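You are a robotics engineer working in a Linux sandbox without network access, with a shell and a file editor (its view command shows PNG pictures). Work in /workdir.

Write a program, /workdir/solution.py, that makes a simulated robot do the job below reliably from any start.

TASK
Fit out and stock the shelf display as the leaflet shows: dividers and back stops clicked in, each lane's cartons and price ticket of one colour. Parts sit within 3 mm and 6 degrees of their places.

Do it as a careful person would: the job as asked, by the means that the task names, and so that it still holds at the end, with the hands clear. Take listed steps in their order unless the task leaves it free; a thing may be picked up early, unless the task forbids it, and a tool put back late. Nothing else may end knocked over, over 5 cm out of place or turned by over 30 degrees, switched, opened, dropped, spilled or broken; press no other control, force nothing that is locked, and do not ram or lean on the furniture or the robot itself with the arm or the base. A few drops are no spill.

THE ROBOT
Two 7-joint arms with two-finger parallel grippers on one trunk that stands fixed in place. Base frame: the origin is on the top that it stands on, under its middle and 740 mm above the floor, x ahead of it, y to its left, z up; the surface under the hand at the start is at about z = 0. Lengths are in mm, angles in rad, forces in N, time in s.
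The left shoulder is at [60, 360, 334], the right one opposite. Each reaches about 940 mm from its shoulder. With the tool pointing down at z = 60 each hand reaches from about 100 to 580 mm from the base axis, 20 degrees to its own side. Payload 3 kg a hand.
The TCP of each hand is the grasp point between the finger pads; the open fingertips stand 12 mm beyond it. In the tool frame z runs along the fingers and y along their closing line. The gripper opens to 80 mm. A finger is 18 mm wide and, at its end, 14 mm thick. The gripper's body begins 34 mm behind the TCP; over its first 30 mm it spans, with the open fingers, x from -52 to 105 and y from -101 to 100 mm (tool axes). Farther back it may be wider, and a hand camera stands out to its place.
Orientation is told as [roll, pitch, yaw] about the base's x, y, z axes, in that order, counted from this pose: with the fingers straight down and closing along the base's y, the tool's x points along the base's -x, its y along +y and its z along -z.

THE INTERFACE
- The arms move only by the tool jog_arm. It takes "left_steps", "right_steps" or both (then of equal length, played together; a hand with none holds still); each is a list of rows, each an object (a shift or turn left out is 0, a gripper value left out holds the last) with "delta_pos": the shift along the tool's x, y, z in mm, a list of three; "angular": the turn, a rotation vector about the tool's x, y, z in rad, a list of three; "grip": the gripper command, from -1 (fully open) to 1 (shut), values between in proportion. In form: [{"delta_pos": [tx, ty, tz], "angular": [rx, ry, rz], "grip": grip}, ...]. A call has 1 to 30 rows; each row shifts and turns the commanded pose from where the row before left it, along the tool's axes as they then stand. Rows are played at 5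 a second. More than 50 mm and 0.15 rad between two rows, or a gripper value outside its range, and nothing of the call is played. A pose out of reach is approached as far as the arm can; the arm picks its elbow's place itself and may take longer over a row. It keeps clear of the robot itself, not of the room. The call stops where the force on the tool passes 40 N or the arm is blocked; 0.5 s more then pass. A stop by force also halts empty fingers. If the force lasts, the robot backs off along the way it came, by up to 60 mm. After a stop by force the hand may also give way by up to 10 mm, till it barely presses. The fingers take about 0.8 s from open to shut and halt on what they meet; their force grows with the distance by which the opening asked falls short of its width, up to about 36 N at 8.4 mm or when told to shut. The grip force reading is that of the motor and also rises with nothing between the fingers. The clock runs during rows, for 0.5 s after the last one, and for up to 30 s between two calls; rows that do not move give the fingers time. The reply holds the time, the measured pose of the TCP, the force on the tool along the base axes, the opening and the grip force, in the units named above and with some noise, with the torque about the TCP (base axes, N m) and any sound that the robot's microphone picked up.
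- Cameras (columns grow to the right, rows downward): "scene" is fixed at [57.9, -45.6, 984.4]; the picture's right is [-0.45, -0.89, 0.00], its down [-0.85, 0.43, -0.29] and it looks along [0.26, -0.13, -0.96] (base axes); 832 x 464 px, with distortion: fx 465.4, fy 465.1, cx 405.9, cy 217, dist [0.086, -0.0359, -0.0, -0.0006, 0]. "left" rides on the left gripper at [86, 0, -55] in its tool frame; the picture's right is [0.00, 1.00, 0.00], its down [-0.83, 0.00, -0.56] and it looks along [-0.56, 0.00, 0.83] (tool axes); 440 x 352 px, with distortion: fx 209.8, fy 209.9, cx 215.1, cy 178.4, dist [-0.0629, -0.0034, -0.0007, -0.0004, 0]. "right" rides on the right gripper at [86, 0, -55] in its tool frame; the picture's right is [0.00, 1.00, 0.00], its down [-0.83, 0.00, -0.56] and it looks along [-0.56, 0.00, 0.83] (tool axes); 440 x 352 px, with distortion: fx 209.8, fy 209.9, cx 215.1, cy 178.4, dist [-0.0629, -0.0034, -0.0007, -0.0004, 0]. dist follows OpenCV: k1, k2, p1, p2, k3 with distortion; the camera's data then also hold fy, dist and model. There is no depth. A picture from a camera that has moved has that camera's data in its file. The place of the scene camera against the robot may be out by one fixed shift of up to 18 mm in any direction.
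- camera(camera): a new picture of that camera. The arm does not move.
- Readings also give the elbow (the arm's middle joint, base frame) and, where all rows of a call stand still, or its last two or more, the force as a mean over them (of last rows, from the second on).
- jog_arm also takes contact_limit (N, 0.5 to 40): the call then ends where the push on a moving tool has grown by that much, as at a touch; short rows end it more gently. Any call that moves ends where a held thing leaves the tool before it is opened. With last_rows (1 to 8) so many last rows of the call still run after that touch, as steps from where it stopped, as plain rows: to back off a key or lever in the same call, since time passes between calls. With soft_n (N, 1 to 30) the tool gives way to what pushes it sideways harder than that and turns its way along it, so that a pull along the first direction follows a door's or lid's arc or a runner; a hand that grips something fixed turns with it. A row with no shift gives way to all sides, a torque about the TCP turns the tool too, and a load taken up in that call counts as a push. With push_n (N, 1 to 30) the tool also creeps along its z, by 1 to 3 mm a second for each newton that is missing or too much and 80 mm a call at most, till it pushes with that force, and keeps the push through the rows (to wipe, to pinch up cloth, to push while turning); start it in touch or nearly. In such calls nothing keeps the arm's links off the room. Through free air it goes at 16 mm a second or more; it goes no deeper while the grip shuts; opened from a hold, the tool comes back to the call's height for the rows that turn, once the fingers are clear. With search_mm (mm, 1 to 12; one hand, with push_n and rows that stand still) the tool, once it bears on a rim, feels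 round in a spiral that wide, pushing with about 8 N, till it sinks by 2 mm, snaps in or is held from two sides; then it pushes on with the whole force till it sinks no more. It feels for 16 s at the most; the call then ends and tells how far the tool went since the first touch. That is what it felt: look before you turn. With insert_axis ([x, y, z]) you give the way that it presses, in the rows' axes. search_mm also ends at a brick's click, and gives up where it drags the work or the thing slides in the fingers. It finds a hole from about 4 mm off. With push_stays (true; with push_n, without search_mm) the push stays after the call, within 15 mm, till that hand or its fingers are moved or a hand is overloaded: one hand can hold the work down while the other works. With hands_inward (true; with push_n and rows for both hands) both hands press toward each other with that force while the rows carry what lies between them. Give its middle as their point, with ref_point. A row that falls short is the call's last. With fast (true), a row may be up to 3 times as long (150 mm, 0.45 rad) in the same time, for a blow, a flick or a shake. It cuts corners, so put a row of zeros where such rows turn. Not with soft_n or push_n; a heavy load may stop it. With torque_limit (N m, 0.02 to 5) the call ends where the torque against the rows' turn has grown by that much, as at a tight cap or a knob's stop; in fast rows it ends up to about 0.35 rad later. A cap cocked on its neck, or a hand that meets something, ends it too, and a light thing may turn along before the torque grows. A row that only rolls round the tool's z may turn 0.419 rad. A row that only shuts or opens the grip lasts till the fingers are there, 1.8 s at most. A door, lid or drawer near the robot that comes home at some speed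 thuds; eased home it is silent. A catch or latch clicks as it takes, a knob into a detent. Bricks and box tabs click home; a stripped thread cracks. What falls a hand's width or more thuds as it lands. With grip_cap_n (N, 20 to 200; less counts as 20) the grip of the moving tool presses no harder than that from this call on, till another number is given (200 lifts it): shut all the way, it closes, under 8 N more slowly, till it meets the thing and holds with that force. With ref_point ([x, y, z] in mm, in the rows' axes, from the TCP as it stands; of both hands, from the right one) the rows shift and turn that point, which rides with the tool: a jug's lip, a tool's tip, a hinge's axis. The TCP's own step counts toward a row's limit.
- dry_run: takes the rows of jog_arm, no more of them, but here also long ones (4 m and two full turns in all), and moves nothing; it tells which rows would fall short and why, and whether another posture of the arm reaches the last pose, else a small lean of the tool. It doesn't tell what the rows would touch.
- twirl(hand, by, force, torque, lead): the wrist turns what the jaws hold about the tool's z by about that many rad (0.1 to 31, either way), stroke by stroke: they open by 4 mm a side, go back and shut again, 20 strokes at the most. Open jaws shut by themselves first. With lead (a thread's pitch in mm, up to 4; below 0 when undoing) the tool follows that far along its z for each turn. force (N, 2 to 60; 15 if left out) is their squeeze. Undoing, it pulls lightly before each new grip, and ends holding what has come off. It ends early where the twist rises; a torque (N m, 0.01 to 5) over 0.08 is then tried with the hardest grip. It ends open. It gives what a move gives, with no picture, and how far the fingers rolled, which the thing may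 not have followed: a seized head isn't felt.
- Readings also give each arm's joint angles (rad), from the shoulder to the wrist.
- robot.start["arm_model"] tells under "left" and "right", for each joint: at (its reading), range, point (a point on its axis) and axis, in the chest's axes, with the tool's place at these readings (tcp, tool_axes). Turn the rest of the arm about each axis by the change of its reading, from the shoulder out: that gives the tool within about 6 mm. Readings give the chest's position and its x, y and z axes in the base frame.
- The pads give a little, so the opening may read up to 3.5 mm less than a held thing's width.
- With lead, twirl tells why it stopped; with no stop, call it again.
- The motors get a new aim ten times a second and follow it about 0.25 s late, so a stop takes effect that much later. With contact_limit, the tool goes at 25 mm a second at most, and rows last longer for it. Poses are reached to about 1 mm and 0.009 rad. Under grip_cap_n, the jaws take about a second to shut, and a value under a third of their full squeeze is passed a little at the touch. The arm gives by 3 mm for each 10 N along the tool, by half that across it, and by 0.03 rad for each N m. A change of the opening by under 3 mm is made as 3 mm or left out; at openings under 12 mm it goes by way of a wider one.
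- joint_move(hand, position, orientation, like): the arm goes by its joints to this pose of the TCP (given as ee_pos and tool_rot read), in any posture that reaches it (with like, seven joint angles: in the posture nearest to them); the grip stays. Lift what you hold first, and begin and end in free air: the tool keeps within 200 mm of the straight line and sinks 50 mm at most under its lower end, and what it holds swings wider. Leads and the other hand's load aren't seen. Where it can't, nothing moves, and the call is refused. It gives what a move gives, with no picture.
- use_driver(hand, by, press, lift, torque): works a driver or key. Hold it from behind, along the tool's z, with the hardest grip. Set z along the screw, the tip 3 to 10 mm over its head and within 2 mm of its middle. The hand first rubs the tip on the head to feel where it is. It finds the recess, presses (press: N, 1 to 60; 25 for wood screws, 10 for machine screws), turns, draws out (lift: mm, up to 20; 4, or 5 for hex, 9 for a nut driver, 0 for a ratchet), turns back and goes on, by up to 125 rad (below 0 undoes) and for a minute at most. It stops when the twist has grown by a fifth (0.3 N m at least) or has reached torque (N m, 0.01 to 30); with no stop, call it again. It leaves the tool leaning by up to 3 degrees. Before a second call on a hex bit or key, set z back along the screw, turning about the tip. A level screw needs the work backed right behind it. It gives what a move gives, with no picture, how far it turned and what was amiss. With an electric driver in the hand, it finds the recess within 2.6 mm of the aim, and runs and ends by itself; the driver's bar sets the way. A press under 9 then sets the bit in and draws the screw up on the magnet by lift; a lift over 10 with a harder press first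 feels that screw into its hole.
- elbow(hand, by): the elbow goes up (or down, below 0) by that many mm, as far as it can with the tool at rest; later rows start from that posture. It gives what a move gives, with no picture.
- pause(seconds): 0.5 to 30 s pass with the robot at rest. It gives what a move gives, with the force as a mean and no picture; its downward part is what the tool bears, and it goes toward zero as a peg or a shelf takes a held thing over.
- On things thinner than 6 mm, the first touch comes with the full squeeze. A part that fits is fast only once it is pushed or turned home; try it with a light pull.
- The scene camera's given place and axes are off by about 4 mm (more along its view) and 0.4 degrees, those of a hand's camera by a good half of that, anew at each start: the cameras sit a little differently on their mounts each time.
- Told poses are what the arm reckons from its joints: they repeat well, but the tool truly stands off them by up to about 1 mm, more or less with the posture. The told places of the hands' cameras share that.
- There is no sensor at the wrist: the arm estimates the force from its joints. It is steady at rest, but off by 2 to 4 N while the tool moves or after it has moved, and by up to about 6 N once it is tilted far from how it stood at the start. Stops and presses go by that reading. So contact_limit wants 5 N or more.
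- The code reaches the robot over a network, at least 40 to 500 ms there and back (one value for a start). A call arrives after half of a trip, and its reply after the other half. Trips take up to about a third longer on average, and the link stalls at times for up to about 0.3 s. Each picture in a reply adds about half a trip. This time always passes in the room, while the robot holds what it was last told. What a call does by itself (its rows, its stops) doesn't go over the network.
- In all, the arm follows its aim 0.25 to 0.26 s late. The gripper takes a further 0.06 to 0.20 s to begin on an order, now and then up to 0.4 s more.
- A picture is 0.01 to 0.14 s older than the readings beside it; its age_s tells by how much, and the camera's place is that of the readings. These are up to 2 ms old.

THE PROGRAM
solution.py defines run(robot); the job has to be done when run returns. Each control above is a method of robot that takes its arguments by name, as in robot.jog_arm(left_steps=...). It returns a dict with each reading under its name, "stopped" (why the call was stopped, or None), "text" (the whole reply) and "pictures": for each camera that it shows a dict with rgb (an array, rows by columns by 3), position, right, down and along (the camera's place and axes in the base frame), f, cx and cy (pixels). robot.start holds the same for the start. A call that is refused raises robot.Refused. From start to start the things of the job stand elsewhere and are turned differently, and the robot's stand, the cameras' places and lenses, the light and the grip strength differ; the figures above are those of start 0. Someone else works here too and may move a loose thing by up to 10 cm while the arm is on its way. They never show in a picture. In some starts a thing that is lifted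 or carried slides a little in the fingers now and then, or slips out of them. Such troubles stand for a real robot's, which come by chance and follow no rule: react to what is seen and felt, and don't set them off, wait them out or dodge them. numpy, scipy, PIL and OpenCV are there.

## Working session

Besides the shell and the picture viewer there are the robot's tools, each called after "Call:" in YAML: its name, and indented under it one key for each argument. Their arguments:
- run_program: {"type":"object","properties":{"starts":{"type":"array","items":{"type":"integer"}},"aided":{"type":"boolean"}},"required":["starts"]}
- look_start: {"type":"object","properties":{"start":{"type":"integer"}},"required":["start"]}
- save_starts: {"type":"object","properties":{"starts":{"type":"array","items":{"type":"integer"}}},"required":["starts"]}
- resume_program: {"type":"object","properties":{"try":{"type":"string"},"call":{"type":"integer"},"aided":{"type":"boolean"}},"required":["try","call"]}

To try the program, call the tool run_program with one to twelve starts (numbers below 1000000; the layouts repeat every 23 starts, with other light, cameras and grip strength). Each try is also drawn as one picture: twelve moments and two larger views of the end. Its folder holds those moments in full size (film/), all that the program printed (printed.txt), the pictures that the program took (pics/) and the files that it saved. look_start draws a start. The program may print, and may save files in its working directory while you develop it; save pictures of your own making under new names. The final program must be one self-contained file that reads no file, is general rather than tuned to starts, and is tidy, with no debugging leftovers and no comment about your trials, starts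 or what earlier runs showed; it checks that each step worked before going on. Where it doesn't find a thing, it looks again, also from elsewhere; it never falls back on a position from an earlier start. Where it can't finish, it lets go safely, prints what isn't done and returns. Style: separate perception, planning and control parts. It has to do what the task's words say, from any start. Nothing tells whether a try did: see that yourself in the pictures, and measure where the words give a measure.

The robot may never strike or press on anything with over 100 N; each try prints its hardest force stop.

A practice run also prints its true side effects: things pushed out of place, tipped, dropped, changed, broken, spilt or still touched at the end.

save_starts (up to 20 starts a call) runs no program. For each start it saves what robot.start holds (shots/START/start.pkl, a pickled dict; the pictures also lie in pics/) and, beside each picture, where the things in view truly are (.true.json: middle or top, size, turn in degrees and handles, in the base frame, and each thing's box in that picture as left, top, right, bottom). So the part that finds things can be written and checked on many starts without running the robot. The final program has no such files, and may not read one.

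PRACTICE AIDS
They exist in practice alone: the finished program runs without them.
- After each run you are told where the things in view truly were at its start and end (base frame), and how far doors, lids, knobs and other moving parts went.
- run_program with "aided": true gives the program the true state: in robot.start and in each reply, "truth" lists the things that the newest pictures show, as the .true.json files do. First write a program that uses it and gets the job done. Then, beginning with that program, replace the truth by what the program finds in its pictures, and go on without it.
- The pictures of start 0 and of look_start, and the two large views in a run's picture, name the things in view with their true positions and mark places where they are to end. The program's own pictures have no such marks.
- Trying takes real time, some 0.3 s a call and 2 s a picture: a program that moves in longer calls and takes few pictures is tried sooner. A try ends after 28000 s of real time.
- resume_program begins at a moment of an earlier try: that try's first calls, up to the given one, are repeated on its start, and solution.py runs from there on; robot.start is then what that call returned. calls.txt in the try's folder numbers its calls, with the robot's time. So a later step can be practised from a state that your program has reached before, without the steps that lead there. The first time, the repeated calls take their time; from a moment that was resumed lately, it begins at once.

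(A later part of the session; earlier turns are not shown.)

View /tmp/v.png

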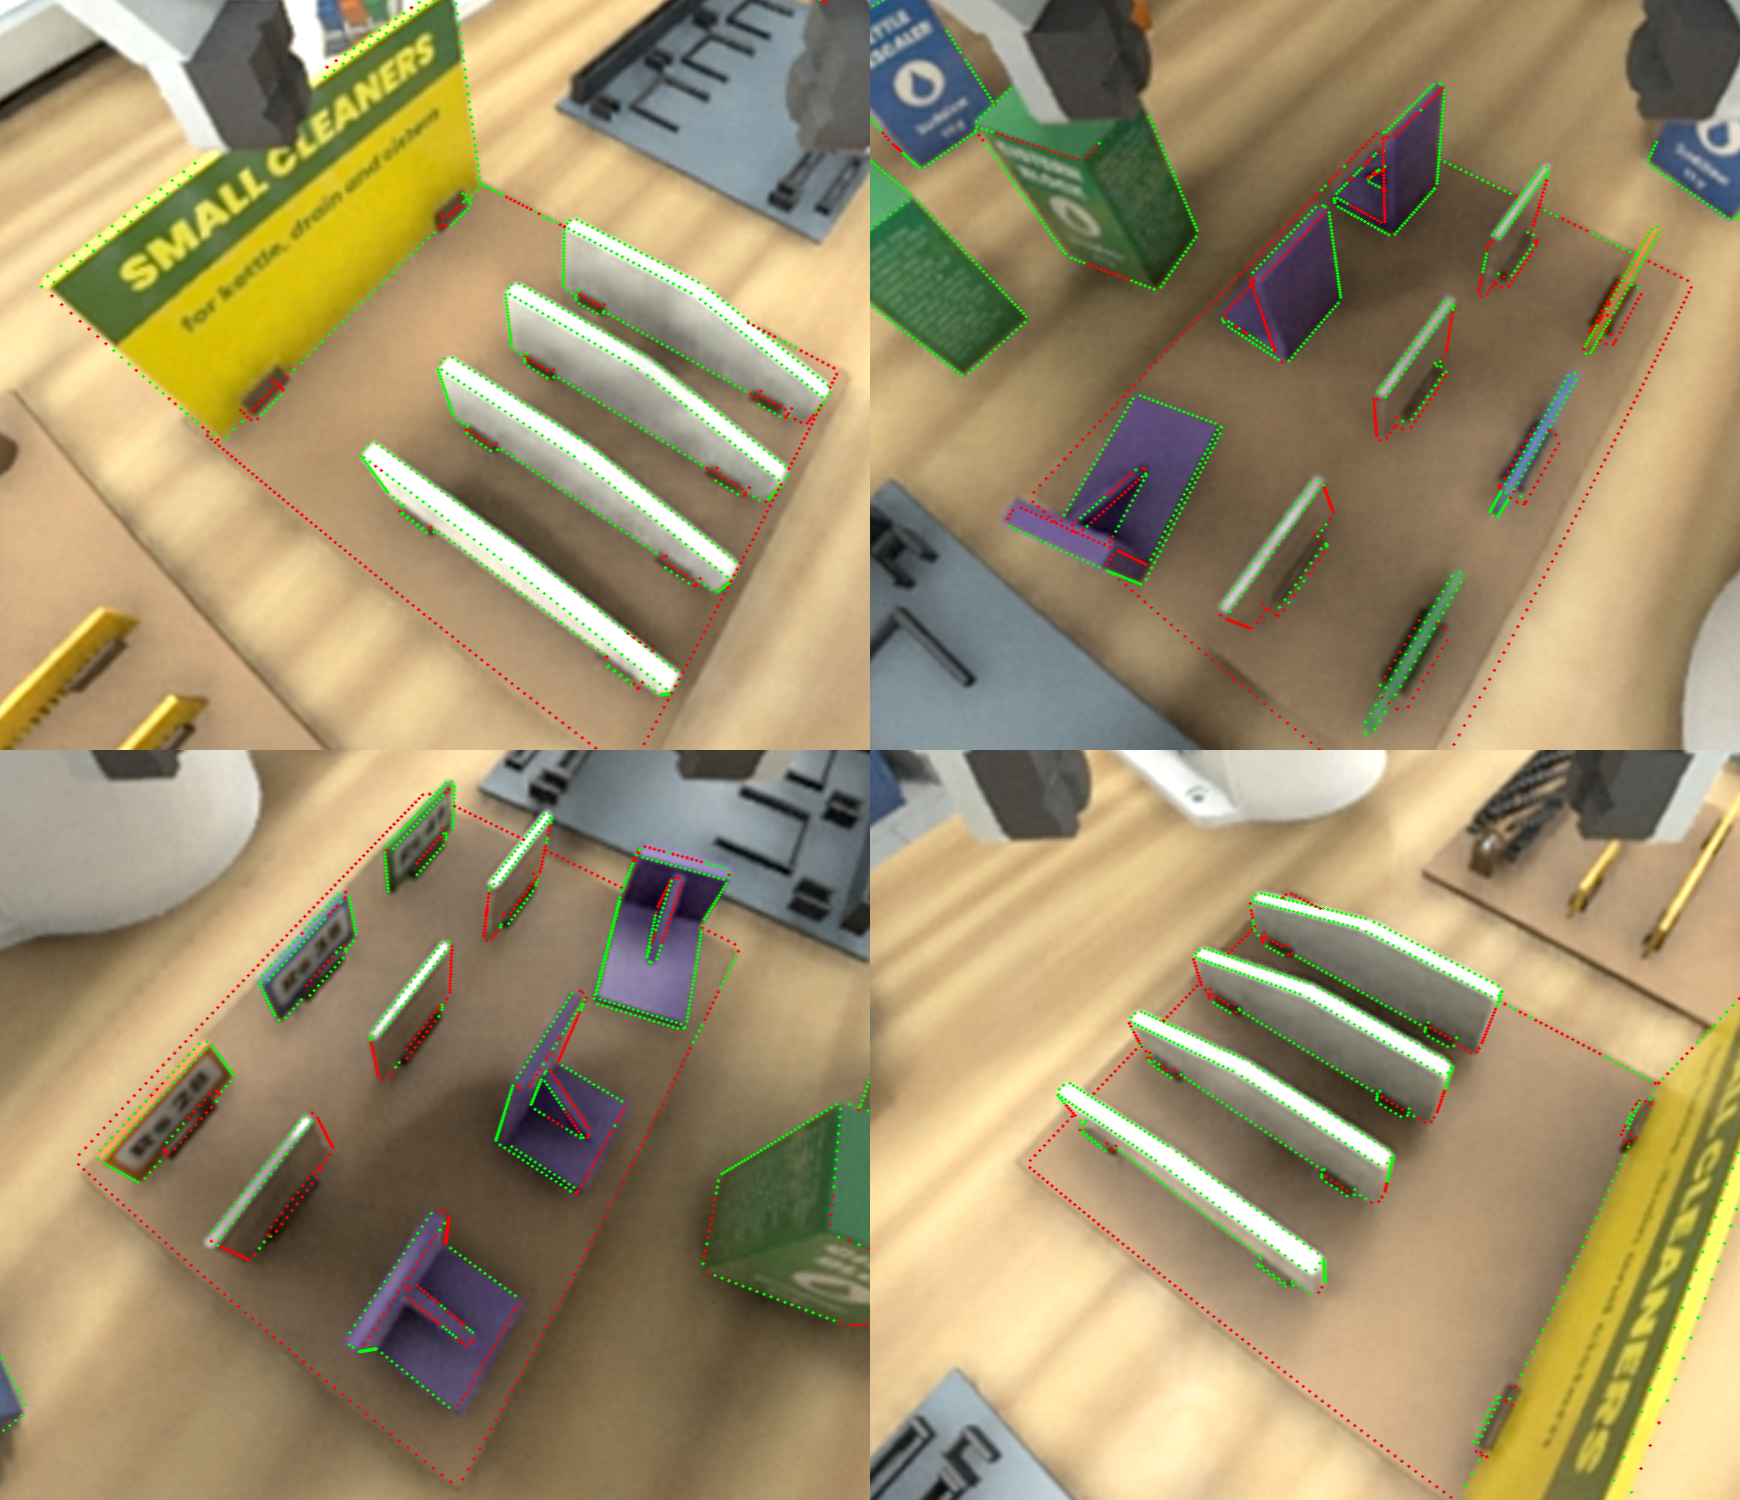

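```bash
cd /workdir; python3 - <<'E'
p='/workdir/src/f_motion.py'; s=open(p).read()
s=s.replace("first = first[(np.abs(first[:, 2]) < 2.0) | (np.abs(first[:, 1]) < 0.6)]","first = first[np.abs(first[:, 2]) < 1.5]")
open(p,'w').write(s)
p='/workdir/src/d_models.py'; s=open(p).read()
s=s.replace("Holder((-102, 102, -72, 165)","Holder((-103, 103, -80, 166)").replace("Holder((-110, 110, -70, 93)","Holder((-113, 113, -70, 93)")
open(p,'w').write(s)
p='/workdir/dev/hook.py'; s=open(p).read()
s=s.replace('''            r=f(**a); s.n+=1
''','''            try: r=f(**a)
            except s.Refused as e: print('refused',s.n,k,str(e)[:200],np.round(a.get('like',0),2)); raise
            s.n+=1
''')
s=s.replace("print(_tb.format_exc()[-1500:])","print(_tb.format_exc()[-500:])")
open(p,'w').write(s)
p='/workdir/dev/survey1.py'; s=open(p).read()
s=s[:s.index("    TAG[0]='rack'")]
s=s.replace("for h in HANDS[::-1]:","for h in HANDS[::-1] if place.base[1,3]>-200 else ['right']:")
open(p,'w').write(s)
E
cat src/*.py dev/survey1.py dev/hook.py > solution.py
```

```text
(no output)
```

Call:
run_program:
  starts: [1,3,5,8,10,12,15,17,20]
  aided: true

```text
start 1: the program ran to its end; ended at 116 s after 48 calls; force stops 0; side effects: none; picture: runs/015_start1/film.png
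truly, at the start (base frame, mm): display base middle [350.0, -154.0, 14.0], turned 178.0 degrees; front fence middle [242.0, -364.0, 27.0], turned -102.0 degrees; price ticket middle [180.0, -428.0, 23.0], turned -102.0 degrees; descaler carton middle [466.0, -528.0, 40.0], turned 89.0 degrees; descaler carton middle [469.0, -419.0, 40.0], turned -93.0 degrees; front fence middle [227.0, -438.0, 27.0], turned -102.0 degrees; price ticket middle [165.0, -502.0, 23.0], turned -102.0 degrees; drain cleaner carton middle [384.0, -327.0, 40.0], turned -78.0 degrees; drain cleaner carton middle [401.0, -476.0, 40.0], turned -140.0 degrees; front fence middle [212.0, -511.0, 27.0], turned -102.0 degrees; price ticket middle [194.0, -355.0, 23.0], turned -102.0 degrees; cistern block carton middle [405.0, -402.0, 40.0], turned -90.0 degrees; cistern block carton middle [449.0, -301.0, 40.0], turned -85.0 degrees; display header middle [445.0, 100.0, 71.0], turned -93.0 degrees; lane divider middle [294.0, 178.0, 33.0], turned -93.0 degrees; lane divider middle [291.0, 132.0, 33.0], turned -93.0 degrees
truly, at the end (base frame, mm): display base middle [350.0, -154.0, 14.0], turned 178.0 degrees; front fence middle [242.0, -364.0, 27.0], turned -102.0 degrees; price ticket middle [180.0, -428.0, 23.0], turned -102.0 degrees; descaler carton middle [466.0, -528.0, 40.0], turned 89.0 degrees; descaler carton middle [469.0, -419.0, 40.0], turned -93.0 degrees; front fence middle [227.0, -438.0, 27.0], turned -102.0 degrees; price ticket middle [165.0, -502.0, 23.0], turned -102.0 degrees; drain cleaner carton middle [384.0, -327.0, 40.0], turned -78.0 degrees; drain cleaner carton middle [401.0, -476.0, 40.0], turned -140.0 degrees; front fence middle [212.0, -511.0, 27.0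], turned -102.0 degrees; price ticket middle [194.0, -355.0, 23.0], turned -102.0 degrees; cistern block carton middle [405.0, -402.0, 40.0], turned -90.0 degrees; cistern block carton middle [449.0, -301.0, 40.0], turned -85.0 degrees; display header middle [445.0, 100.0, 71.0], turned -93.0 degrees; lane divider middle [294.0, 178.0, 33.0], turned -93.0 degrees; lane divider middle [291.0, 132.0, 33.0], turned -93.0 degrees
740.0 -692.0 []
real 155 cpu 25 sim 115 calls 48 pics 18

start 3: the program ran to its end; ended at 102 s after 50 calls; force stops 0; side effects: none; picture: runs/015_start3/film.png
truly, at the start (base frame, mm): display base middle [328.0, -41.0, 14.0], turned -19.0 degrees; front fence middle [222.0, -231.0, 27.0], turned -87.0 degrees; price ticket middle [178.0, -308.0, 23.0], turned -87.0 degrees; descaler carton middle [547.0, -380.0, 40.0], turned -105.0 degrees; descaler carton middle [525.0, -303.0, 40.0], turned -62.0 degrees; front fence middle [226.0, -306.0, 27.0], turned -87.0 degrees; price ticket middle [182.0, -383.0, 23.0], turned -87.0 degrees; drain cleaner carton middle [128.0, -53.0, 40.0], turned 53.0 degrees; drain cleaner carton middle [261.0, -516.0, 40.0], turned -4.0 degrees; front fence middle [230.0, -381.0, 27.0], turned -87.0 degrees; price ticket middle [174.0, -233.0, 23.0], turned -87.0 degrees; cistern block carton middle [410.0, -320.0, 40.0], turned -120.0 degrees; cistern block carton middle [402.0, -239.0, 40.0], turned -75.0 degrees; display header middle [428.0, 253.0, 71.0], turned -85.0 degrees; lane divider middle [267.0, 307.0, 33.0], turned -85.0 degrees; lane divider middle [271.0, 262.0, 33.0], turned -85.0 degrees
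truly, at the end (base frame, mm): display base middle [328.0, -41.0, 14.0], turned -19.0 degrees; front fence middle [222.0, -231.0, 27.0], turned -87.0 degrees; price ticket middle [178.0, -308.0, 23.0], turned -87.0 degrees; descaler carton middle [547.0, -380.0, 40.0], turned -105.0 degrees; descaler carton middle [525.0, -303.0, 40.0], turned -62.0 degrees; front fence middle [226.0, -306.0, 27.0], turned -87.0 degrees; price ticket middle [182.0, -383.0, 23.0], turned -87.0 degrees; drain cleaner carton middle [128.0, -53.0, 40.0], turned 53.0 degrees; drain cleaner carton middle [261.0, -516.0, 40.0], turned -4.0 degrees; front fence middle [230.0, -381.0, 27.0], turned -87.0 degrees; price ticket middle [174.0, -233.0, 23.0], turned -87.0 degrees; cistern block carton middle [410.0, -320.0, 40.0], turned -120.0 degrees; cistern block carton middle [402.0, -239.0, 40.0], turned -75.0 degrees; display header middle [428.0, 253.0, 71.0], turned -85.0 degrees; lane divider middle [267.0, 307.0, 33.0], turned -85.0 degrees; lane divider middle [271.0, 262.0, 33.0], turned -85.0 degrees
736.0 -592.0 []
real 145 cpu 25 sim 102 calls 50 pics 18

start 5: the program ran to its end; ended at 113 s after 52 calls; force stops 0; side effects: none; picture: runs/015_start5/film.png
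truly, at the start (base frame, mm): display base middle [219.0, -160.0, 14.0], turned 87.0 degrees; front fence middle [232.0, -359.0, 27.0], turned -91.0 degrees; price ticket middle [183.0, -433.0, 23.0], turned -91.0 degrees; descaler carton middle [402.0, -562.0, 40.0], turned -78.0 degrees; descaler carton middle [411.0, -482.0, 40.0], turned -90.0 degrees; front fence middle [231.0, -433.0, 27.0], turned -91.0 degrees; price ticket middle [182.0, -508.0, 23.0], turned -91.0 degrees; drain cleaner carton middle [458.0, -34.0, 40.0], turned -113.0 degrees; drain cleaner carton middle [593.0, -528.0, 40.0], turned 19.0 degrees; front fence middle [230.0, -508.0, 27.0], turned -91.0 degrees; price ticket middle [184.0, -358.0, 23.0], turned -91.0 degrees; cistern block carton middle [430.0, -302.0, 40.0], turned -116.0 degrees; cistern block carton middle [376.0, -8.0, 40.0], turned 27.0 degrees; display header middle [361.0, 165.0, 71.0], turned -86.0 degrees; lane divider middle [201.0, 222.0, 33.0], turned -86.0 degrees; lane divider middle [204.0, 176.0, 33.0], turned -86.0 degrees
truly, at the end (base frame, mm): display base middle [219.0, -160.0, 14.0], turned 87.0 degrees; front fence middle [232.0, -359.0, 27.0], turned -91.0 degrees; price ticket middle [183.0, -433.0, 23.0], turned -91.0 degrees; descaler carton middle [402.0, -562.0, 40.0], turned -78.0 degrees; descaler carton middle [411.0, -482.0, 40.0], turned -90.0 degrees; front fence middle [231.0, -433.0, 27.0], turned -91.0 degrees; price ticket middle [182.0, -508.0, 23.0], turned -91.0 degrees; drain cleaner carton middle [458.0, -34.0, 40.0], turned -113.0 degrees; drain cleaner carton middle [593.0, -528.0, 40.0], turned 19.0 degrees; front fence middle [230.0, -508.0, 27.0], turned -91.0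 degrees; price ticket middle [184.0, -358.0, 23.0], turned -91.0 degrees; cistern block carton middle [430.0, -302.0, 40.0], turned -116.0 degrees; cistern block carton middle [376.0, -8.0, 40.0], turned 27.0 degrees; display header middle [361.0, 165.0, 71.0], turned -86.0 degrees; lane divider middle [201.0, 222.0, 33.0], turned -86.0 degrees; lane divider middle [211.0, 85.0, 33.0], turned -86.0 degrees
736.0 -692.0 []
real 164 cpu 24 sim 112 calls 52 pics 18

start 8: the program ran to its end; ended at 72 s after 35 calls; force stops 0; side effects: none; picture: runs/015_start8/film.png
truly, at the start (base frame, mm): display base middle [305.0, -240.0, 14.0], turned -90.0 degrees; front fence middle [211.0, -439.0, 27.0], turned -86.0 degrees; price ticket middle [168.0, -517.0, 23.0], turned -86.0 degrees; descaler carton middle [544.0, -505.0, 40.0], turned -124.0 degrees; descaler carton middle [590.0, -404.0, 40.0], turned -70.0 degrees; front fence middle [216.0, -514.0, 27.0], turned -86.0 degrees; price ticket middle [174.0, -592.0, 23.0], turned -86.0 degrees; drain cleaner carton middle [80.0, -203.0, 40.0], turned 99.0 degrees; drain cleaner carton middle [272.0, -666.0, 40.0], turned -3.0 degrees; front fence middle [222.0, -589.0, 27.0], turned -86.0 degrees; price ticket middle [163.0, -442.0, 23.0], turned -86.0 degrees; cistern block carton middle [393.0, -410.0, 40.0], turned -59.0 degrees; cistern block carton middle [472.0, -473.0, 40.0], turned -119.0 degrees; display header middle [369.0, 24.0, 71.0], turned -85.0 degrees; lane divider middle [209.0, 79.0, 33.0], turned -85.0 degrees; lane divider middle [213.0, 34.0, 33.0], turned -85.0 degrees
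truly, at the end (base frame, mm): display base middle [305.0, -240.0, 14.0], turned -90.0 degrees; front fence middle [211.0, -439.0, 27.0], turned -86.0 degrees; price ticket middle [168.0, -517.0, 23.0], turned -86.0 degrees; descaler carton middle [544.0, -505.0, 40.0], turned -124.0 degrees; descaler carton middle [590.0, -404.0, 40.0], turned -70.0 degrees; front fence middle [216.0, -514.0, 27.0], turned -86.0 degrees; price ticket middle [174.0, -592.0, 23.0], turned -86.0 degrees; drain cleaner carton middle [80.0, -203.0, 40.0], turned 99.0 degrees; drain cleaner carton middle [272.0, -666.0, 40.0], turned -3.0 degrees; front fence middle [222.0, -589.0, 27.0], turned -86.0 degrees; price ticket middle [163.0, -442.0, 23.0], turned -86.0 degrees; cistern block carton middle [393.0, -410.0, 40.0], turned -59.0 degrees; cistern block carton middle [472.0, -473.0, 40.0], turned -119.0 degrees; display header middle [369.0, 24.0, 71.0], turned -85.0 degrees; lane divider middle [209.0, 79.0, 33.0], turned -85.0 degrees; lane divider middle [213.0, 34.0, 33.0], turned -85.0 degrees
740.0 -792.0 []
real 134 cpu 23 sim 72 calls 35 pics 14

start 10: the program ran to its end; ended at 87 s after 35 calls; force stops 0; side effects: none; picture: runs/015_start10/film.png
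truly, at the start (base frame, mm): display base middle [335.0, -244.0, 14.0], turned 4.0 degrees; front fence middle [257.0, -424.0, 27.0], turned -90.0 degrees; price ticket middle [209.0, -499.0, 23.0], turned -90.0 degrees; descaler carton middle [81.0, -513.0, 40.0], turned 52.0 degrees; descaler carton middle [588.0, -497.0, 40.0], turned 54.0 degrees; front fence middle [257.0, -499.0, 27.0], turned -90.0 degrees; price ticket middle [209.0, -574.0, 23.0], turned -90.0 degrees; drain cleaner carton middle [393.0, -427.0, 40.0], turned 77.0 degrees; drain cleaner carton middle [420.0, -676.0, 40.0], turned 2.0 degrees; front fence middle [257.0, -574.0, 27.0], turned -90.0 degrees; price ticket middle [209.0, -424.0, 23.0], turned -90.0 degrees; cistern block carton middle [416.0, -557.0, 40.0], turned 124.0 degrees; cistern block carton middle [463.0, -420.0, 40.0], turned -33.0 degrees; display header middle [460.0, -5.0, 71.0], turned -88.0 degrees; lane divider middle [303.0, 59.0, 33.0], turned -88.0 degrees; lane divider middle [304.0, 13.0, 33.0], turned -88.0 degrees
truly, at the end (base frame, mm): display base middle [335.0, -244.0, 14.0], turned 4.0 degrees; front fence middle [257.0, -424.0, 27.0], turned -90.0 degrees; price ticket middle [209.0, -499.0, 23.0], turned -90.0 degrees; descaler carton middle [81.0, -513.0, 40.0], turned 52.0 degrees; descaler carton middle [588.0, -497.0, 40.0], turned 54.0 degrees; front fence middle [257.0, -499.0, 27.0], turned -90.0 degrees; price ticket middle [209.0, -574.0, 23.0], turned -90.0 degrees; drain cleaner carton middle [393.0, -427.0, 40.0], turned 77.0 degrees; drain cleaner carton middle [420.0, -676.0, 40.0], turned 2.0 degrees; front fence middle [257.0, -574.0, 27.0], turned -90.0 degrees; price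 ticket middle [209.0, -424.0, 23.0], turned -90.0 degrees; cistern block carton middle [416.0, -557.0, 40.0], turned 124.0 degrees; cistern block carton middle [463.0, -420.0, 40.0], turned -33.0 degrees; display header middle [460.0, -5.0, 71.0], turned -88.0 degrees; lane divider middle [303.0, 59.0, 33.0], turned -88.0 degrees; lane divider middle [304.0, 13.0, 33.0], turned -88.0 degrees
736.0 -792.0 []
real 142 cpu 24 sim 86 calls 35 pics 14

start 12: the program ran to its end; ended at 126 s after 59 calls; force stops 0; side effects: none; picture: runs/015_start12/film.png
truly, at the start (base frame, mm): display base middle [368.0, -45.0, 14.0], turned 78.0 degrees; front fence middle [263.0, -227.0, 27.0], turned -90.0 degrees; price ticket middle [215.0, -302.0, 23.0], turned -90.0 degrees; descaler carton middle [149.0, -443.0, 40.0], turned -49.0 degrees; descaler carton middle [574.0, -279.0, 40.0], turned -77.0 degrees; front fence middle [263.0, -302.0, 27.0], turned -90.0 degrees; price ticket middle [215.0, -377.0, 23.0], turned -90.0 degrees; drain cleaner carton middle [152.0, -82.0, 40.0], turned 5.0 degrees; drain cleaner carton middle [380.0, -461.0, 40.0], turned 39.0 degrees; front fence middle [263.0, -377.0, 27.0], turned -90.0 degrees; price ticket middle [215.0, -227.0, 23.0], turned -90.0 degrees; cistern block carton middle [409.0, -370.0, 40.0], turned 101.0 degrees; cistern block carton middle [464.0, -219.0, 40.0], turned -36.0 degrees; display header middle [453.0, 219.0, 71.0], turned -100.0 degrees; lane divider middle [312.0, 314.0, 33.0], turned -100.0 degrees; lane divider middle [304.0, 269.0, 33.0], turned -100.0 degrees
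truly, at the end (base frame, mm): display base middle [368.0, -45.0, 14.0], turned 78.0 degrees; front fence middle [263.0, -227.0, 27.0], turned -90.0 degrees; price ticket middle [215.0, -302.0, 23.0], turned -90.0 degrees; descaler carton middle [149.0, -443.0, 40.0], turned -49.0 degrees; descaler carton middle [574.0, -279.0, 40.0], turned -77.0 degrees; front fence middle [263.0, -302.0, 27.0], turned -90.0 degrees; price ticket middle [215.0, -377.0, 23.0], turned -90.0 degrees; drain cleaner carton middle [152.0, -82.0, 40.0], turned 5.0 degrees; drain cleaner carton middle [380.0, -461.0, 40.0], turned 39.0 degrees; front fence middle [263.0, -377.0, 27.0], turned -90.0 degrees; price ticket middle [215.0, -227.0, 23.0], turned -90.0 degrees; cistern block carton middle [409.0, -370.0, 40.0], turned 101.0 degrees; cistern block carton middle [464.0, -219.0, 40.0], turned -36.0 degrees; display header middle [453.0, 219.0, 71.0], turned -100.0 degrees; lane divider middle [312.0, 314.0, 33.0], turned -100.0 degrees; lane divider middle [304.0, 269.0, 33.0], turned -100.0 degrees
refused 2 joint_move it found no way there; nothing moved [ 0.  -0.9  0.   2.   0.   1.2  0. ]
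746.421842375622 -592.0 []
real 167 cpu 22 sim 126 calls 58 pics 18

start 15: the program ran to its end; ended at 90 s after 47 calls; force stops 0; side effects: none; picture: runs/015_start15/film.png
truly, at the start (base frame, mm): display base middle [305.0, -340.0, 14.0], turned -90.0 degrees; front fence middle [197.0, -549.0, 27.0], turned -93.0 degrees; price ticket middle [145.0, -621.0, 23.0], turned -93.0 degrees; descaler carton middle [542.0, -755.0, 40.0], turned -2.0 degrees; descaler carton middle [447.0, -520.0, 40.0], turned -65.0 degrees; front fence middle [193.0, -624.0, 27.0], turned -93.0 degrees; price ticket middle [141.0, -696.0, 23.0], turned -93.0 degrees; drain cleaner carton middle [349.0, -543.0, 40.0], turned -106.0 degrees; drain cleaner carton middle [374.0, -797.0, 40.0], turned 95.0 degrees; front fence middle [188.0, -699.0, 27.0], turned -93.0 degrees; price ticket middle [149.0, -547.0, 23.0], turned -93.0 degrees; cistern block carton middle [460.0, -619.0, 40.0], turned -117.0 degrees; cistern block carton middle [464.0, -410.0, 40.0], turned 65.0 degrees; display header middle [322.0, -103.0, 71.0], turned -89.0 degrees; lane divider middle [166.0, -36.0, 33.0], turned -89.0 degrees; lane divider middle [167.0, -82.0, 33.0], turned -89.0 degrees
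truly, at the end (base frame, mm): display base middle [305.0, -340.0, 14.0], turned -90.0 degrees; front fence middle [197.0, -549.0, 27.0], turned -93.0 degrees; price ticket middle [145.0, -621.0, 23.0], turned -93.0 degrees; descaler carton middle [542.0, -755.0, 40.0], turned -2.0 degrees; descaler carton middle [447.0, -520.0, 40.0], turned -65.0 degrees; front fence middle [193.0, -624.0, 27.0], turned -93.0 degrees; price ticket middle [141.0, -696.0, 23.0], turned -93.0 degrees; drain cleaner carton middle [349.0, -543.0, 40.0], turned -106.0 degrees; drain cleaner carton middle [374.0, -797.0, 40.0], turned 95.0 degrees; front fence middle [188.0, -699.0, 27.0], turned -93.0 degrees; price ticket middle [149.0, -547.0, 23.0], turned -93.0 degrees; cistern block carton middle [460.0, -619.0, 40.0], turned -117.0 degrees; cistern block carton middle [464.0, -410.0, 40.0], turned 65.0 degrees; display header middle [322.0, -103.0, 71.0], turned -89.0 degrees; lane divider middle [166.0, -36.0, 33.0], turned -89.0 degrees; lane divider middle [167.0, -82.0, 33.0], turned -89.0 degrees
736.0 -892.0 []
real 142 cpu 24 sim 90 calls 47 pics 14

start 17: the program ran to its end; ended at 86 s after 43 calls; force stops 0; side effects: none; picture: runs/015_start17/film.png
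truly, at the start (base frame, mm): display base middle [295.0, -324.0, 14.0], turned -12.0 degrees; front fence middle [209.0, -514.0, 27.0], turned -106.0 degrees; price ticket middle [141.0, -572.0, 23.0], turned -106.0 degrees; descaler carton middle [617.0, -747.0, 40.0], turned -150.0 degrees; descaler carton middle [561.0, -581.0, 40.0], turned -61.0 degrees; front fence middle [188.0, -586.0, 27.0], turned -106.0 degrees; price ticket middle [121.0, -644.0, 23.0], turned -106.0 degrees; drain cleaner carton middle [364.0, -525.0, 40.0], turned -68.0 degrees; drain cleaner carton middle [444.0, -729.0, 40.0], turned -21.0 degrees; front fence middle [167.0, -658.0, 27.0], turned -106.0 degrees; price ticket middle [162.0, -500.0, 23.0], turned -106.0 degrees; cistern block carton middle [370.0, -665.0, 40.0], turned -61.0 degrees; cistern block carton middle [425.0, -577.0, 40.0], turned -95.0 degrees; display header middle [464.0, -56.0, 71.0], turned -86.0 degrees; lane divider middle [305.0, 3.0, 33.0], turned -86.0 degrees; lane divider middle [308.0, -43.0, 33.0], turned -86.0 degrees
truly, at the end (base frame, mm): display base middle [295.0, -324.0, 14.0], turned -12.0 degrees; front fence middle [209.0, -514.0, 27.0], turned -106.0 degrees; price ticket middle [141.0, -572.0, 23.0], turned -106.0 degrees; descaler carton middle [617.0, -747.0, 40.0], turned -150.0 degrees; descaler carton middle [561.0, -581.0, 40.0], turned -61.0 degrees; front fence middle [188.0, -586.0, 27.0], turned -106.0 degrees; price ticket middle [121.0, -644.0, 23.0], turned -106.0 degrees; drain cleaner carton middle [364.0, -525.0, 40.0], turned -68.0 degrees; drain cleaner carton middle [444.0, -729.0, 40.0], turned -21.0 degrees; front fence middle [167.0, -658.0, 27.0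], turned -106.0 degrees; price ticket middle [162.0, -500.0, 23.0], turned -106.0 degrees; cistern block carton middle [370.0, -665.0, 40.0], turned -61.0 degrees; cistern block carton middle [425.0, -577.0, 40.0], turned -95.0 degrees; display header middle [464.0, -56.0, 71.0], turned -86.0 degrees; lane divider middle [305.0, 3.0, 33.0], turned -86.0 degrees; lane divider middle [308.0, -43.0, 33.0], turned -86.0 degrees
744.0 -896.0 []
real 129 cpu 22 sim 86 calls 43 pics 14

start 20: the program ran to its end; ended at 113 s after 59 calls; force stops 0; side effects: none; picture: runs/015_start20/film.png
truly, at the start (base frame, mm): display base middle [284.0, -405.0, 14.0], turned 179.0 degrees; front fence middle [205.0, -589.0, 27.0], turned -117.0 degrees; price ticket middle [128.0, -635.0, 23.0], turned -117.0 degrees; descaler carton middle [309.0, -880.0, 40.0], turned 73.0 degrees; descaler carton middle [573.0, -684.0, 40.0], turned -116.0 degrees; front fence middle [171.0, -656.0, 27.0], turned -117.0 degrees; price ticket middle [94.0, -702.0, 23.0], turned -117.0 degrees; drain cleaner carton middle [440.0, -489.0, 40.0], turned -86.0 degrees; drain cleaner carton middle [491.0, -822.0, 40.0], turned 114.0 degrees; front fence middle [137.0, -723.0, 27.0], turned -117.0 degrees; price ticket middle [162.0, -568.0, 23.0], turned -117.0 degrees; cistern block carton middle [447.0, -669.0, 40.0], turned -58.0 degrees; cistern block carton middle [399.0, -593.0, 40.0], turned 91.0 degrees; display header middle [355.0, -173.0, 71.0], turned -105.0 degrees; lane divider middle [223.0, -66.0, 33.0], turned -105.0 degrees; lane divider middle [211.0, -110.0, 33.0], turned -105.0 degrees
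truly, at the end (base frame, mm): display base middle [284.0, -405.0, 14.0], turned 179.0 degrees; front fence middle [205.0, -589.0, 27.0], turned -117.0 degrees; price ticket middle [128.0, -635.0, 23.0], turned -117.0 degrees; descaler carton middle [309.0, -880.0, 40.0], turned 73.0 degrees; descaler carton middle [573.0, -684.0, 40.0], turned -116.0 degrees; front fence middle [171.0, -656.0, 27.0], turned -117.0 degrees; price ticket middle [94.0, -702.0, 23.0], turned -117.0 degrees; drain cleaner carton middle [440.0, -489.0, 40.0], turned -86.0 degrees; drain cleaner carton middle [491.0, -822.0, 40.0], turned 114.0 degrees; front fence middle [137.0, -723.0, 27.0], turned -117.0 degrees; price ticket middle [162.0, -568.0, 23.0], turned -117.0 degrees; cistern block carton middle [447.0, -669.0, 40.0], turned -58.0 degrees; cistern block carton middle [399.0, -593.0, 40.0], turned 91.0 degrees; display header middle [355.0, -173.0, 71.0], turned -105.0 degrees; lane divider middle [223.0, -66.0, 33.0], turned -105.0 degrees; lane divider middle [211.0, -110.0, 33.0], turned -105.0 degrees
736.0 -992.0 []
real 165 cpu 25 sim 112 calls 59 pics 14
```

```bash
cd /workdir; cat > /tmp/b.py <<'E'
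exec(open('/workdir/dev/load.py').read())
import os
os.makedirs('/workdir/dev/lay',exist_ok=True)
runs=[(15,s) for s in (1,3,5,8,10,12,15,17,20)]+[(14,2),(14,9),(10,0),(10,4),(10,7)]
for run in runs[int(sys.argv[1])::2]:
    g,V=viewsof(run); W=Workplace(); W.note_walls(V[:10]); miss=W.read_survey(V[:10]); M0=dict(g.mount); M=M0
    for k in range(2):
        M=calibrate(V,M,W.marks(),W.things(),pads=0 if run[0]!=10 else 1)
        for v in V: v.mount_at(M[v.hand])
        W.base=fit(BASE_EDGES,BASE_BOXES,W.base,V,(2,2,.02),search=False).pose
    truth={(x['name'],*x['centre']):x for v in V for x in v.truth or []}
    err=[]
    for p in W.parts:
        p.pose=fit(p.edges,p.kind.boxes,p.pose,V,(4,4,.08),others=W.things([p])).pose
    for x in truth.values():
        if 'base' in x['name']: continue
        p=min(W.parts,key=lambda p:np.linalg.norm(p.middle()-x['centre'])); err.append((np.linalg.norm(p.middle()-x['centre']),abs((np.degrees(yaw_of(p.pose))-x['yaw']+90)%180-90),p.name))
    print(run,miss,'worst',[(round(e[0],1),round(e[1]),e[2]) for e in [max(err),max(err,key=lambda e:e[1])]],'stops',[P(p.pose) for p in W.parts if p.kind is STOP and p.pose[2,2]<.9])
    for h in HANDS:
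        if sum(v.hand==h and v.tag=='base' for v in V)>2:
            A,B,T=M0[h],M[h],g.told_mount[h]
            print('   ',h,'true-told',D(inverse(T)@B),'pad bias (tool)',np.round(apply(B@inverse(A),(0,0,5))-(0,0,5),2))
    pickle.dump(dict(ahead=W.ahead,right=W.right,leaflet=W.leaflet,lanes=W.lanes,base=W.base,rack=W.rack,tray=W.tray,parts=[(p.kind.name,p.colour,p.pose) for p in W.parts]),open(f'/workdir/dev/lay/{run[1]}.pkl','wb'))
E
export OMP_NUM_THREADS=1; python3 /tmp/b.py 0 > /tmp/o0 & python3 /tmp/b.py 1 > /tmp/o1; wait; cat /tmp/o0 /tmp/o1 | sed 's/np.float64//g; s/array//g'
```

```text
(15, 1) [] worst [((1.7), 0, 'divider'), ((0.0), 1, 'fence')] stops [([ 255.8, -437.8,   24. ,   84.3,   90. ])]
    left true-told [-1.12  0.98 -1.12 -0.18  0.27 -0.3 ] pad bias (tool) [-0.03  0.61 -2.96]
    right true-told [ 2.84 -0.79 -2.18 -0.09  0.13  0.01] pad bias (tool) [ 0.18  0.04 -2.6 ]
(15, 5) [] worst [((1.4), 0, 'divider'), ((0.8), 1, 'fence')] stops [([ 306.3, -548.9,   24. , -140.7,   90. ])]
    left true-told [-0.52  2.49 -3.4   0.02 -0.33  0.1 ] pad bias (tool) [-0.52  0.71 -2.31]
    right true-told [ 1.35 -2.1   0.23 -0.14  0.04 -0.  ] pad bias (tool) [-0.27  0.33 -2.27]
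(15, 10) [] worst [((1.1), 0, 'orange carton'), ((0.8), 1, 'orange carton')] stops [([ 340.8, -388.2,   24. ,  -67.7,   90. ])]
    right true-told [ 2.76 -0.37  1.16 -0.15  0.25  0.02] pad bias (tool) [-0.19  0.11 -2.82]
(15, 15) [] worst [((1.3), 0, 'divider'), ((0.4), 1, 'fence')] stops []
    right true-told [ 2.32 -0.62  7.94 -0.11  0.25 -0.2 ] pad bias (tool) [-0.4  -0.37 -2.61]
(15, 20) [] worst [((1.0), 0, 'orange carton'), ((0.2), 1, 'blue carton')] stops []
    right true-told [ 2.25  0.5   4.19 -0.22  0.14 -0.03] pad bias (tool) [-0.05  0.04 -2.49]
(14, 9) [] worst [((1.4), 1, 'orange carton'), ((1.1), 1, 'green carton')] stops [([ 253. , -689.6,   24. , -156.3,   90. ])]
(10, 4) [] worst [((2.2), 1, 'blue carton'), ((2.2), 1, 'blue carton')] stops []
(15, 3) [] worst [((1.6), 0, 'fence'), ((1.0), 2, 'blue carton')] stops []
    left true-told [ 1.61  1.42 -1.64 -0.28  0.12  0.2 ] pad bias (tool) [-0.01  0.31 -2.53]
    right true-told [ 0.43 -0.21  4.96 -0.15 -0.05 -0.19] pad bias (tool) [-0.03 -0.07 -2.27]
(15, 8) [] worst [((1.2), 0, 'fence'), ((0.2), 1, 'blue carton')] stops [([ 298.8, -616.8,   24. , -119.5,   90. ])]
    right true-told [ 4.88 -1.02 -1.02  0.13 -0.13 -0.05] pad bias (tool) [-0.16  0.4  -2.82]
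(15, 12) [] worst [((1.5), 0, 'blue carton'), ((1.0), 1, 'orange carton')] stops [([ 281.3, -382.7,   24. ,  102.9,   90. ])]
    left true-told [ 1.68  0.86  1.69 -0.21  0.02  0.03] pad bias (tool) [-0.06  0.2  -2.91]
    right true-told [-1.83  1.94  2.41 -0.18 -0.13 -0.04] pad bias (tool) [-0.63  0.42 -2.91]
(15, 17) [] worst [((2.0), 0, 'blue carton'), ((1.9), 2, 'blue carton')] stops []
    right true-told [ 1.26  0.24 -5.47  0.24  0.14 -0.56] pad bias (tool) [-0.28  0.3  -2.56]
(14, 2) [] worst [((2.2), 0, 'fence'), ((1.3), 3, 'blue carton')] stops [([ 313.4, -274.4,   24. ,   11.9,   90. ])]
    left true-told [-0.07  0.04  0.82 -0.04 -0.07 -0.08] pad bias (tool) [-0.04  0.64 -2.39]
    right true-told [-0.04 -1.07  0.31 -0.24  0.08 -0.25] pad bias (tool) [-0.37  0.63 -2.11]
(10, 0) [] worst [((1.3), 0, 'divider'), ((0.7), 1, 'blue carton')] stops [([ 295.9, -550.2,   16. ,  172.7,   90. ])]
(10, 7) [] worst [((1.9), 0, 'fence'), ((0.5), 1, 'green carton')] stops [([ 295.5, -315.9,   16. , -173.1,   90. ]), ([ 181. , -569.9,   16. ,   97.5,   90. ])]
```

```bash
cd /workdir; python3 - <<'E'
p='/workdir/src/d_models.py'; s=open(p).read()
s=s.replace('''        corners = [(x, side * (opening / 2 + y), z) for x, y, z in
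                   ((-8.8, 2, -2.9), (-8.8, 8.36, -2.9), (8.8, 9.44, -2.0), (8.8, 9.27, 12), (8.8, 1.5, 12))]''','''        corners = [(x, 0.3 + side * (opening / 2 + y), z) for x, y, z in
                   ((-9.0, 2, -5.4), (-9.0, 8.36, -5.4), (8.6, 9.44, -4.5), (8.6, 9.27, 9.5), (8.6, 1.5, 9.5))]''')
open(p,'w').write(s)
E
cat > /tmp/b.py <<'E'
exec(open('/workdir/dev/load.py').read())
def layout(n):
    d=pickle.load(open(f'/workdir/dev/lay/{n}.pkl','rb')); W=Workplace(); K={k.name:k for k in (DIVIDER,STOP,FENCE,CARTON,TICKET,HEADER)}
    W.__dict__.update(d); W.parts=[Part(K[k],c,T) for k,c,T in d['parts']]; return W
ims=[]
for run in [(10,7),(10,0),(15,1),(15,5),(15,10),(15,8)]:
    g,V=viewsof(run); W=layout(run[1])
    M=calibrate(V[:10],g.mount,W.marks(),W.things())
    print(run,[D(inverse(g.told_mount[h])@M[h]) for h in HANDS])
    for v in V: v.mount_at(M[v.hand])
    c=apply(W.tray,(0,20,20)); v=min(V[2:10],key=lambda v:np.linalg.norm(v.pixels(c)-(215,140))); x,y=v.pixels(c)
    for p in W.parts:
        if p.kind is STOP and p.pose[2,2]<.9:
            f=fit(p.edges,p.kind.boxes,p.pose,V[:10],(5,5,.1,6,.2,.2),ALL_MOVES,W.things([p])); print('   ',P(p.pose),P(f.pose),round(f.match,2),f.pose[2,:3],p.kind.boxes.at(f.pose).corners()[...,2].min()); p.pose=f.pose
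    ims.append(draw(v,[Traces(v,p.edges.at(p.pose),W.things()) for p in W.parts if p.kind is STOP],sc=3,crop=(x-110,x+110,y-70,y+70),text=run))
save(ims,3)
E
python3 /tmp/b.py; sed -n 2,4p /tmp/b.py >> dev/load.py
```

```text
(10, 7) [array([0.27, 0.89, 0.47, 0.08, 0.04, 0.09]), array([ 0.58,  0.25, -0.12, -0.39,  0.12, -0.07])]
    [ 295.5 -315.9   16.  -173.1   90. ] [ 295.7 -316.2   18.6 -173.    87.4] 0.56 [0.01 1.   0.04] 2.464197207275502
    [ 181.  -569.9   16.    97.5   90. ] [ 181.2 -570.2   15.2   96.8   90.9] 0.67 [ 0.01  1.   -0.02] -1.929970650176008
(10, 0) [array([ 2.17,  2.13, -1.59, -0.01,  0.04,  0.17]), array([ 1.02,  0.83, -2.78, -0.15, -0.  ,  0.06])]
    [ 295.9 -550.2   16.   172.7   90. ] [ 295.9 -548.1   17.1  171.2   81.1] 0.58 [0.01 0.99 0.16] 1.2112421053829303
(15, 1) [array([-1.58,  0.84, -0.62, -0.19,  0.31, -0.28]), array([ 3.04, -0.5 , -1.93, -0.06,  0.12, -0.02])]
    [ 255.8 -437.8   24.    84.3   90. ] [ 256.  -437.9   24.2   84.    91.9] 0.61 [-0.01  1.   -0.03] 6.148622267326598
(15, 5) [array([-0.96,  2.29, -3.7 , -0.01, -0.27,  0.11]), array([ 1.24, -2.03,  0.03, -0.14,  0.06, -0.01])]
    [ 306.3 -548.9   24.  -140.7   90. ] [ 306.3 -548.9   24.7 -141.2   92.5] 0.58 [ 0.02  1.   -0.04] 5.778129105309998
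(15, 10) [array([ 4.32,  1.97, -0.38,  0.27,  0.18, -0.15]), array([ 2.85, -0.58,  1.42, -0.18,  0.24, -0.  ])]
    [ 340.8 -388.2   24.   -67.7   90. ] [ 340.4 -388.2   23.9  -67.2   91.6] 0.61 [-0.    1.   -0.03] 6.297108085133406
(15, 8) [array([ 0.62, -0.09,  3.47,  0.  ,  0.14, -0.07]), array([ 4.8 , -1.22, -0.75,  0.1 , -0.11, -0.03])]
    [ 298.8 -616.8   24.  -119.5   90. ] [ 298.9 -616.4   24.8 -119.    91. ] 0.64 [-0.02  1.   -0.02] 7.539038219416719
```

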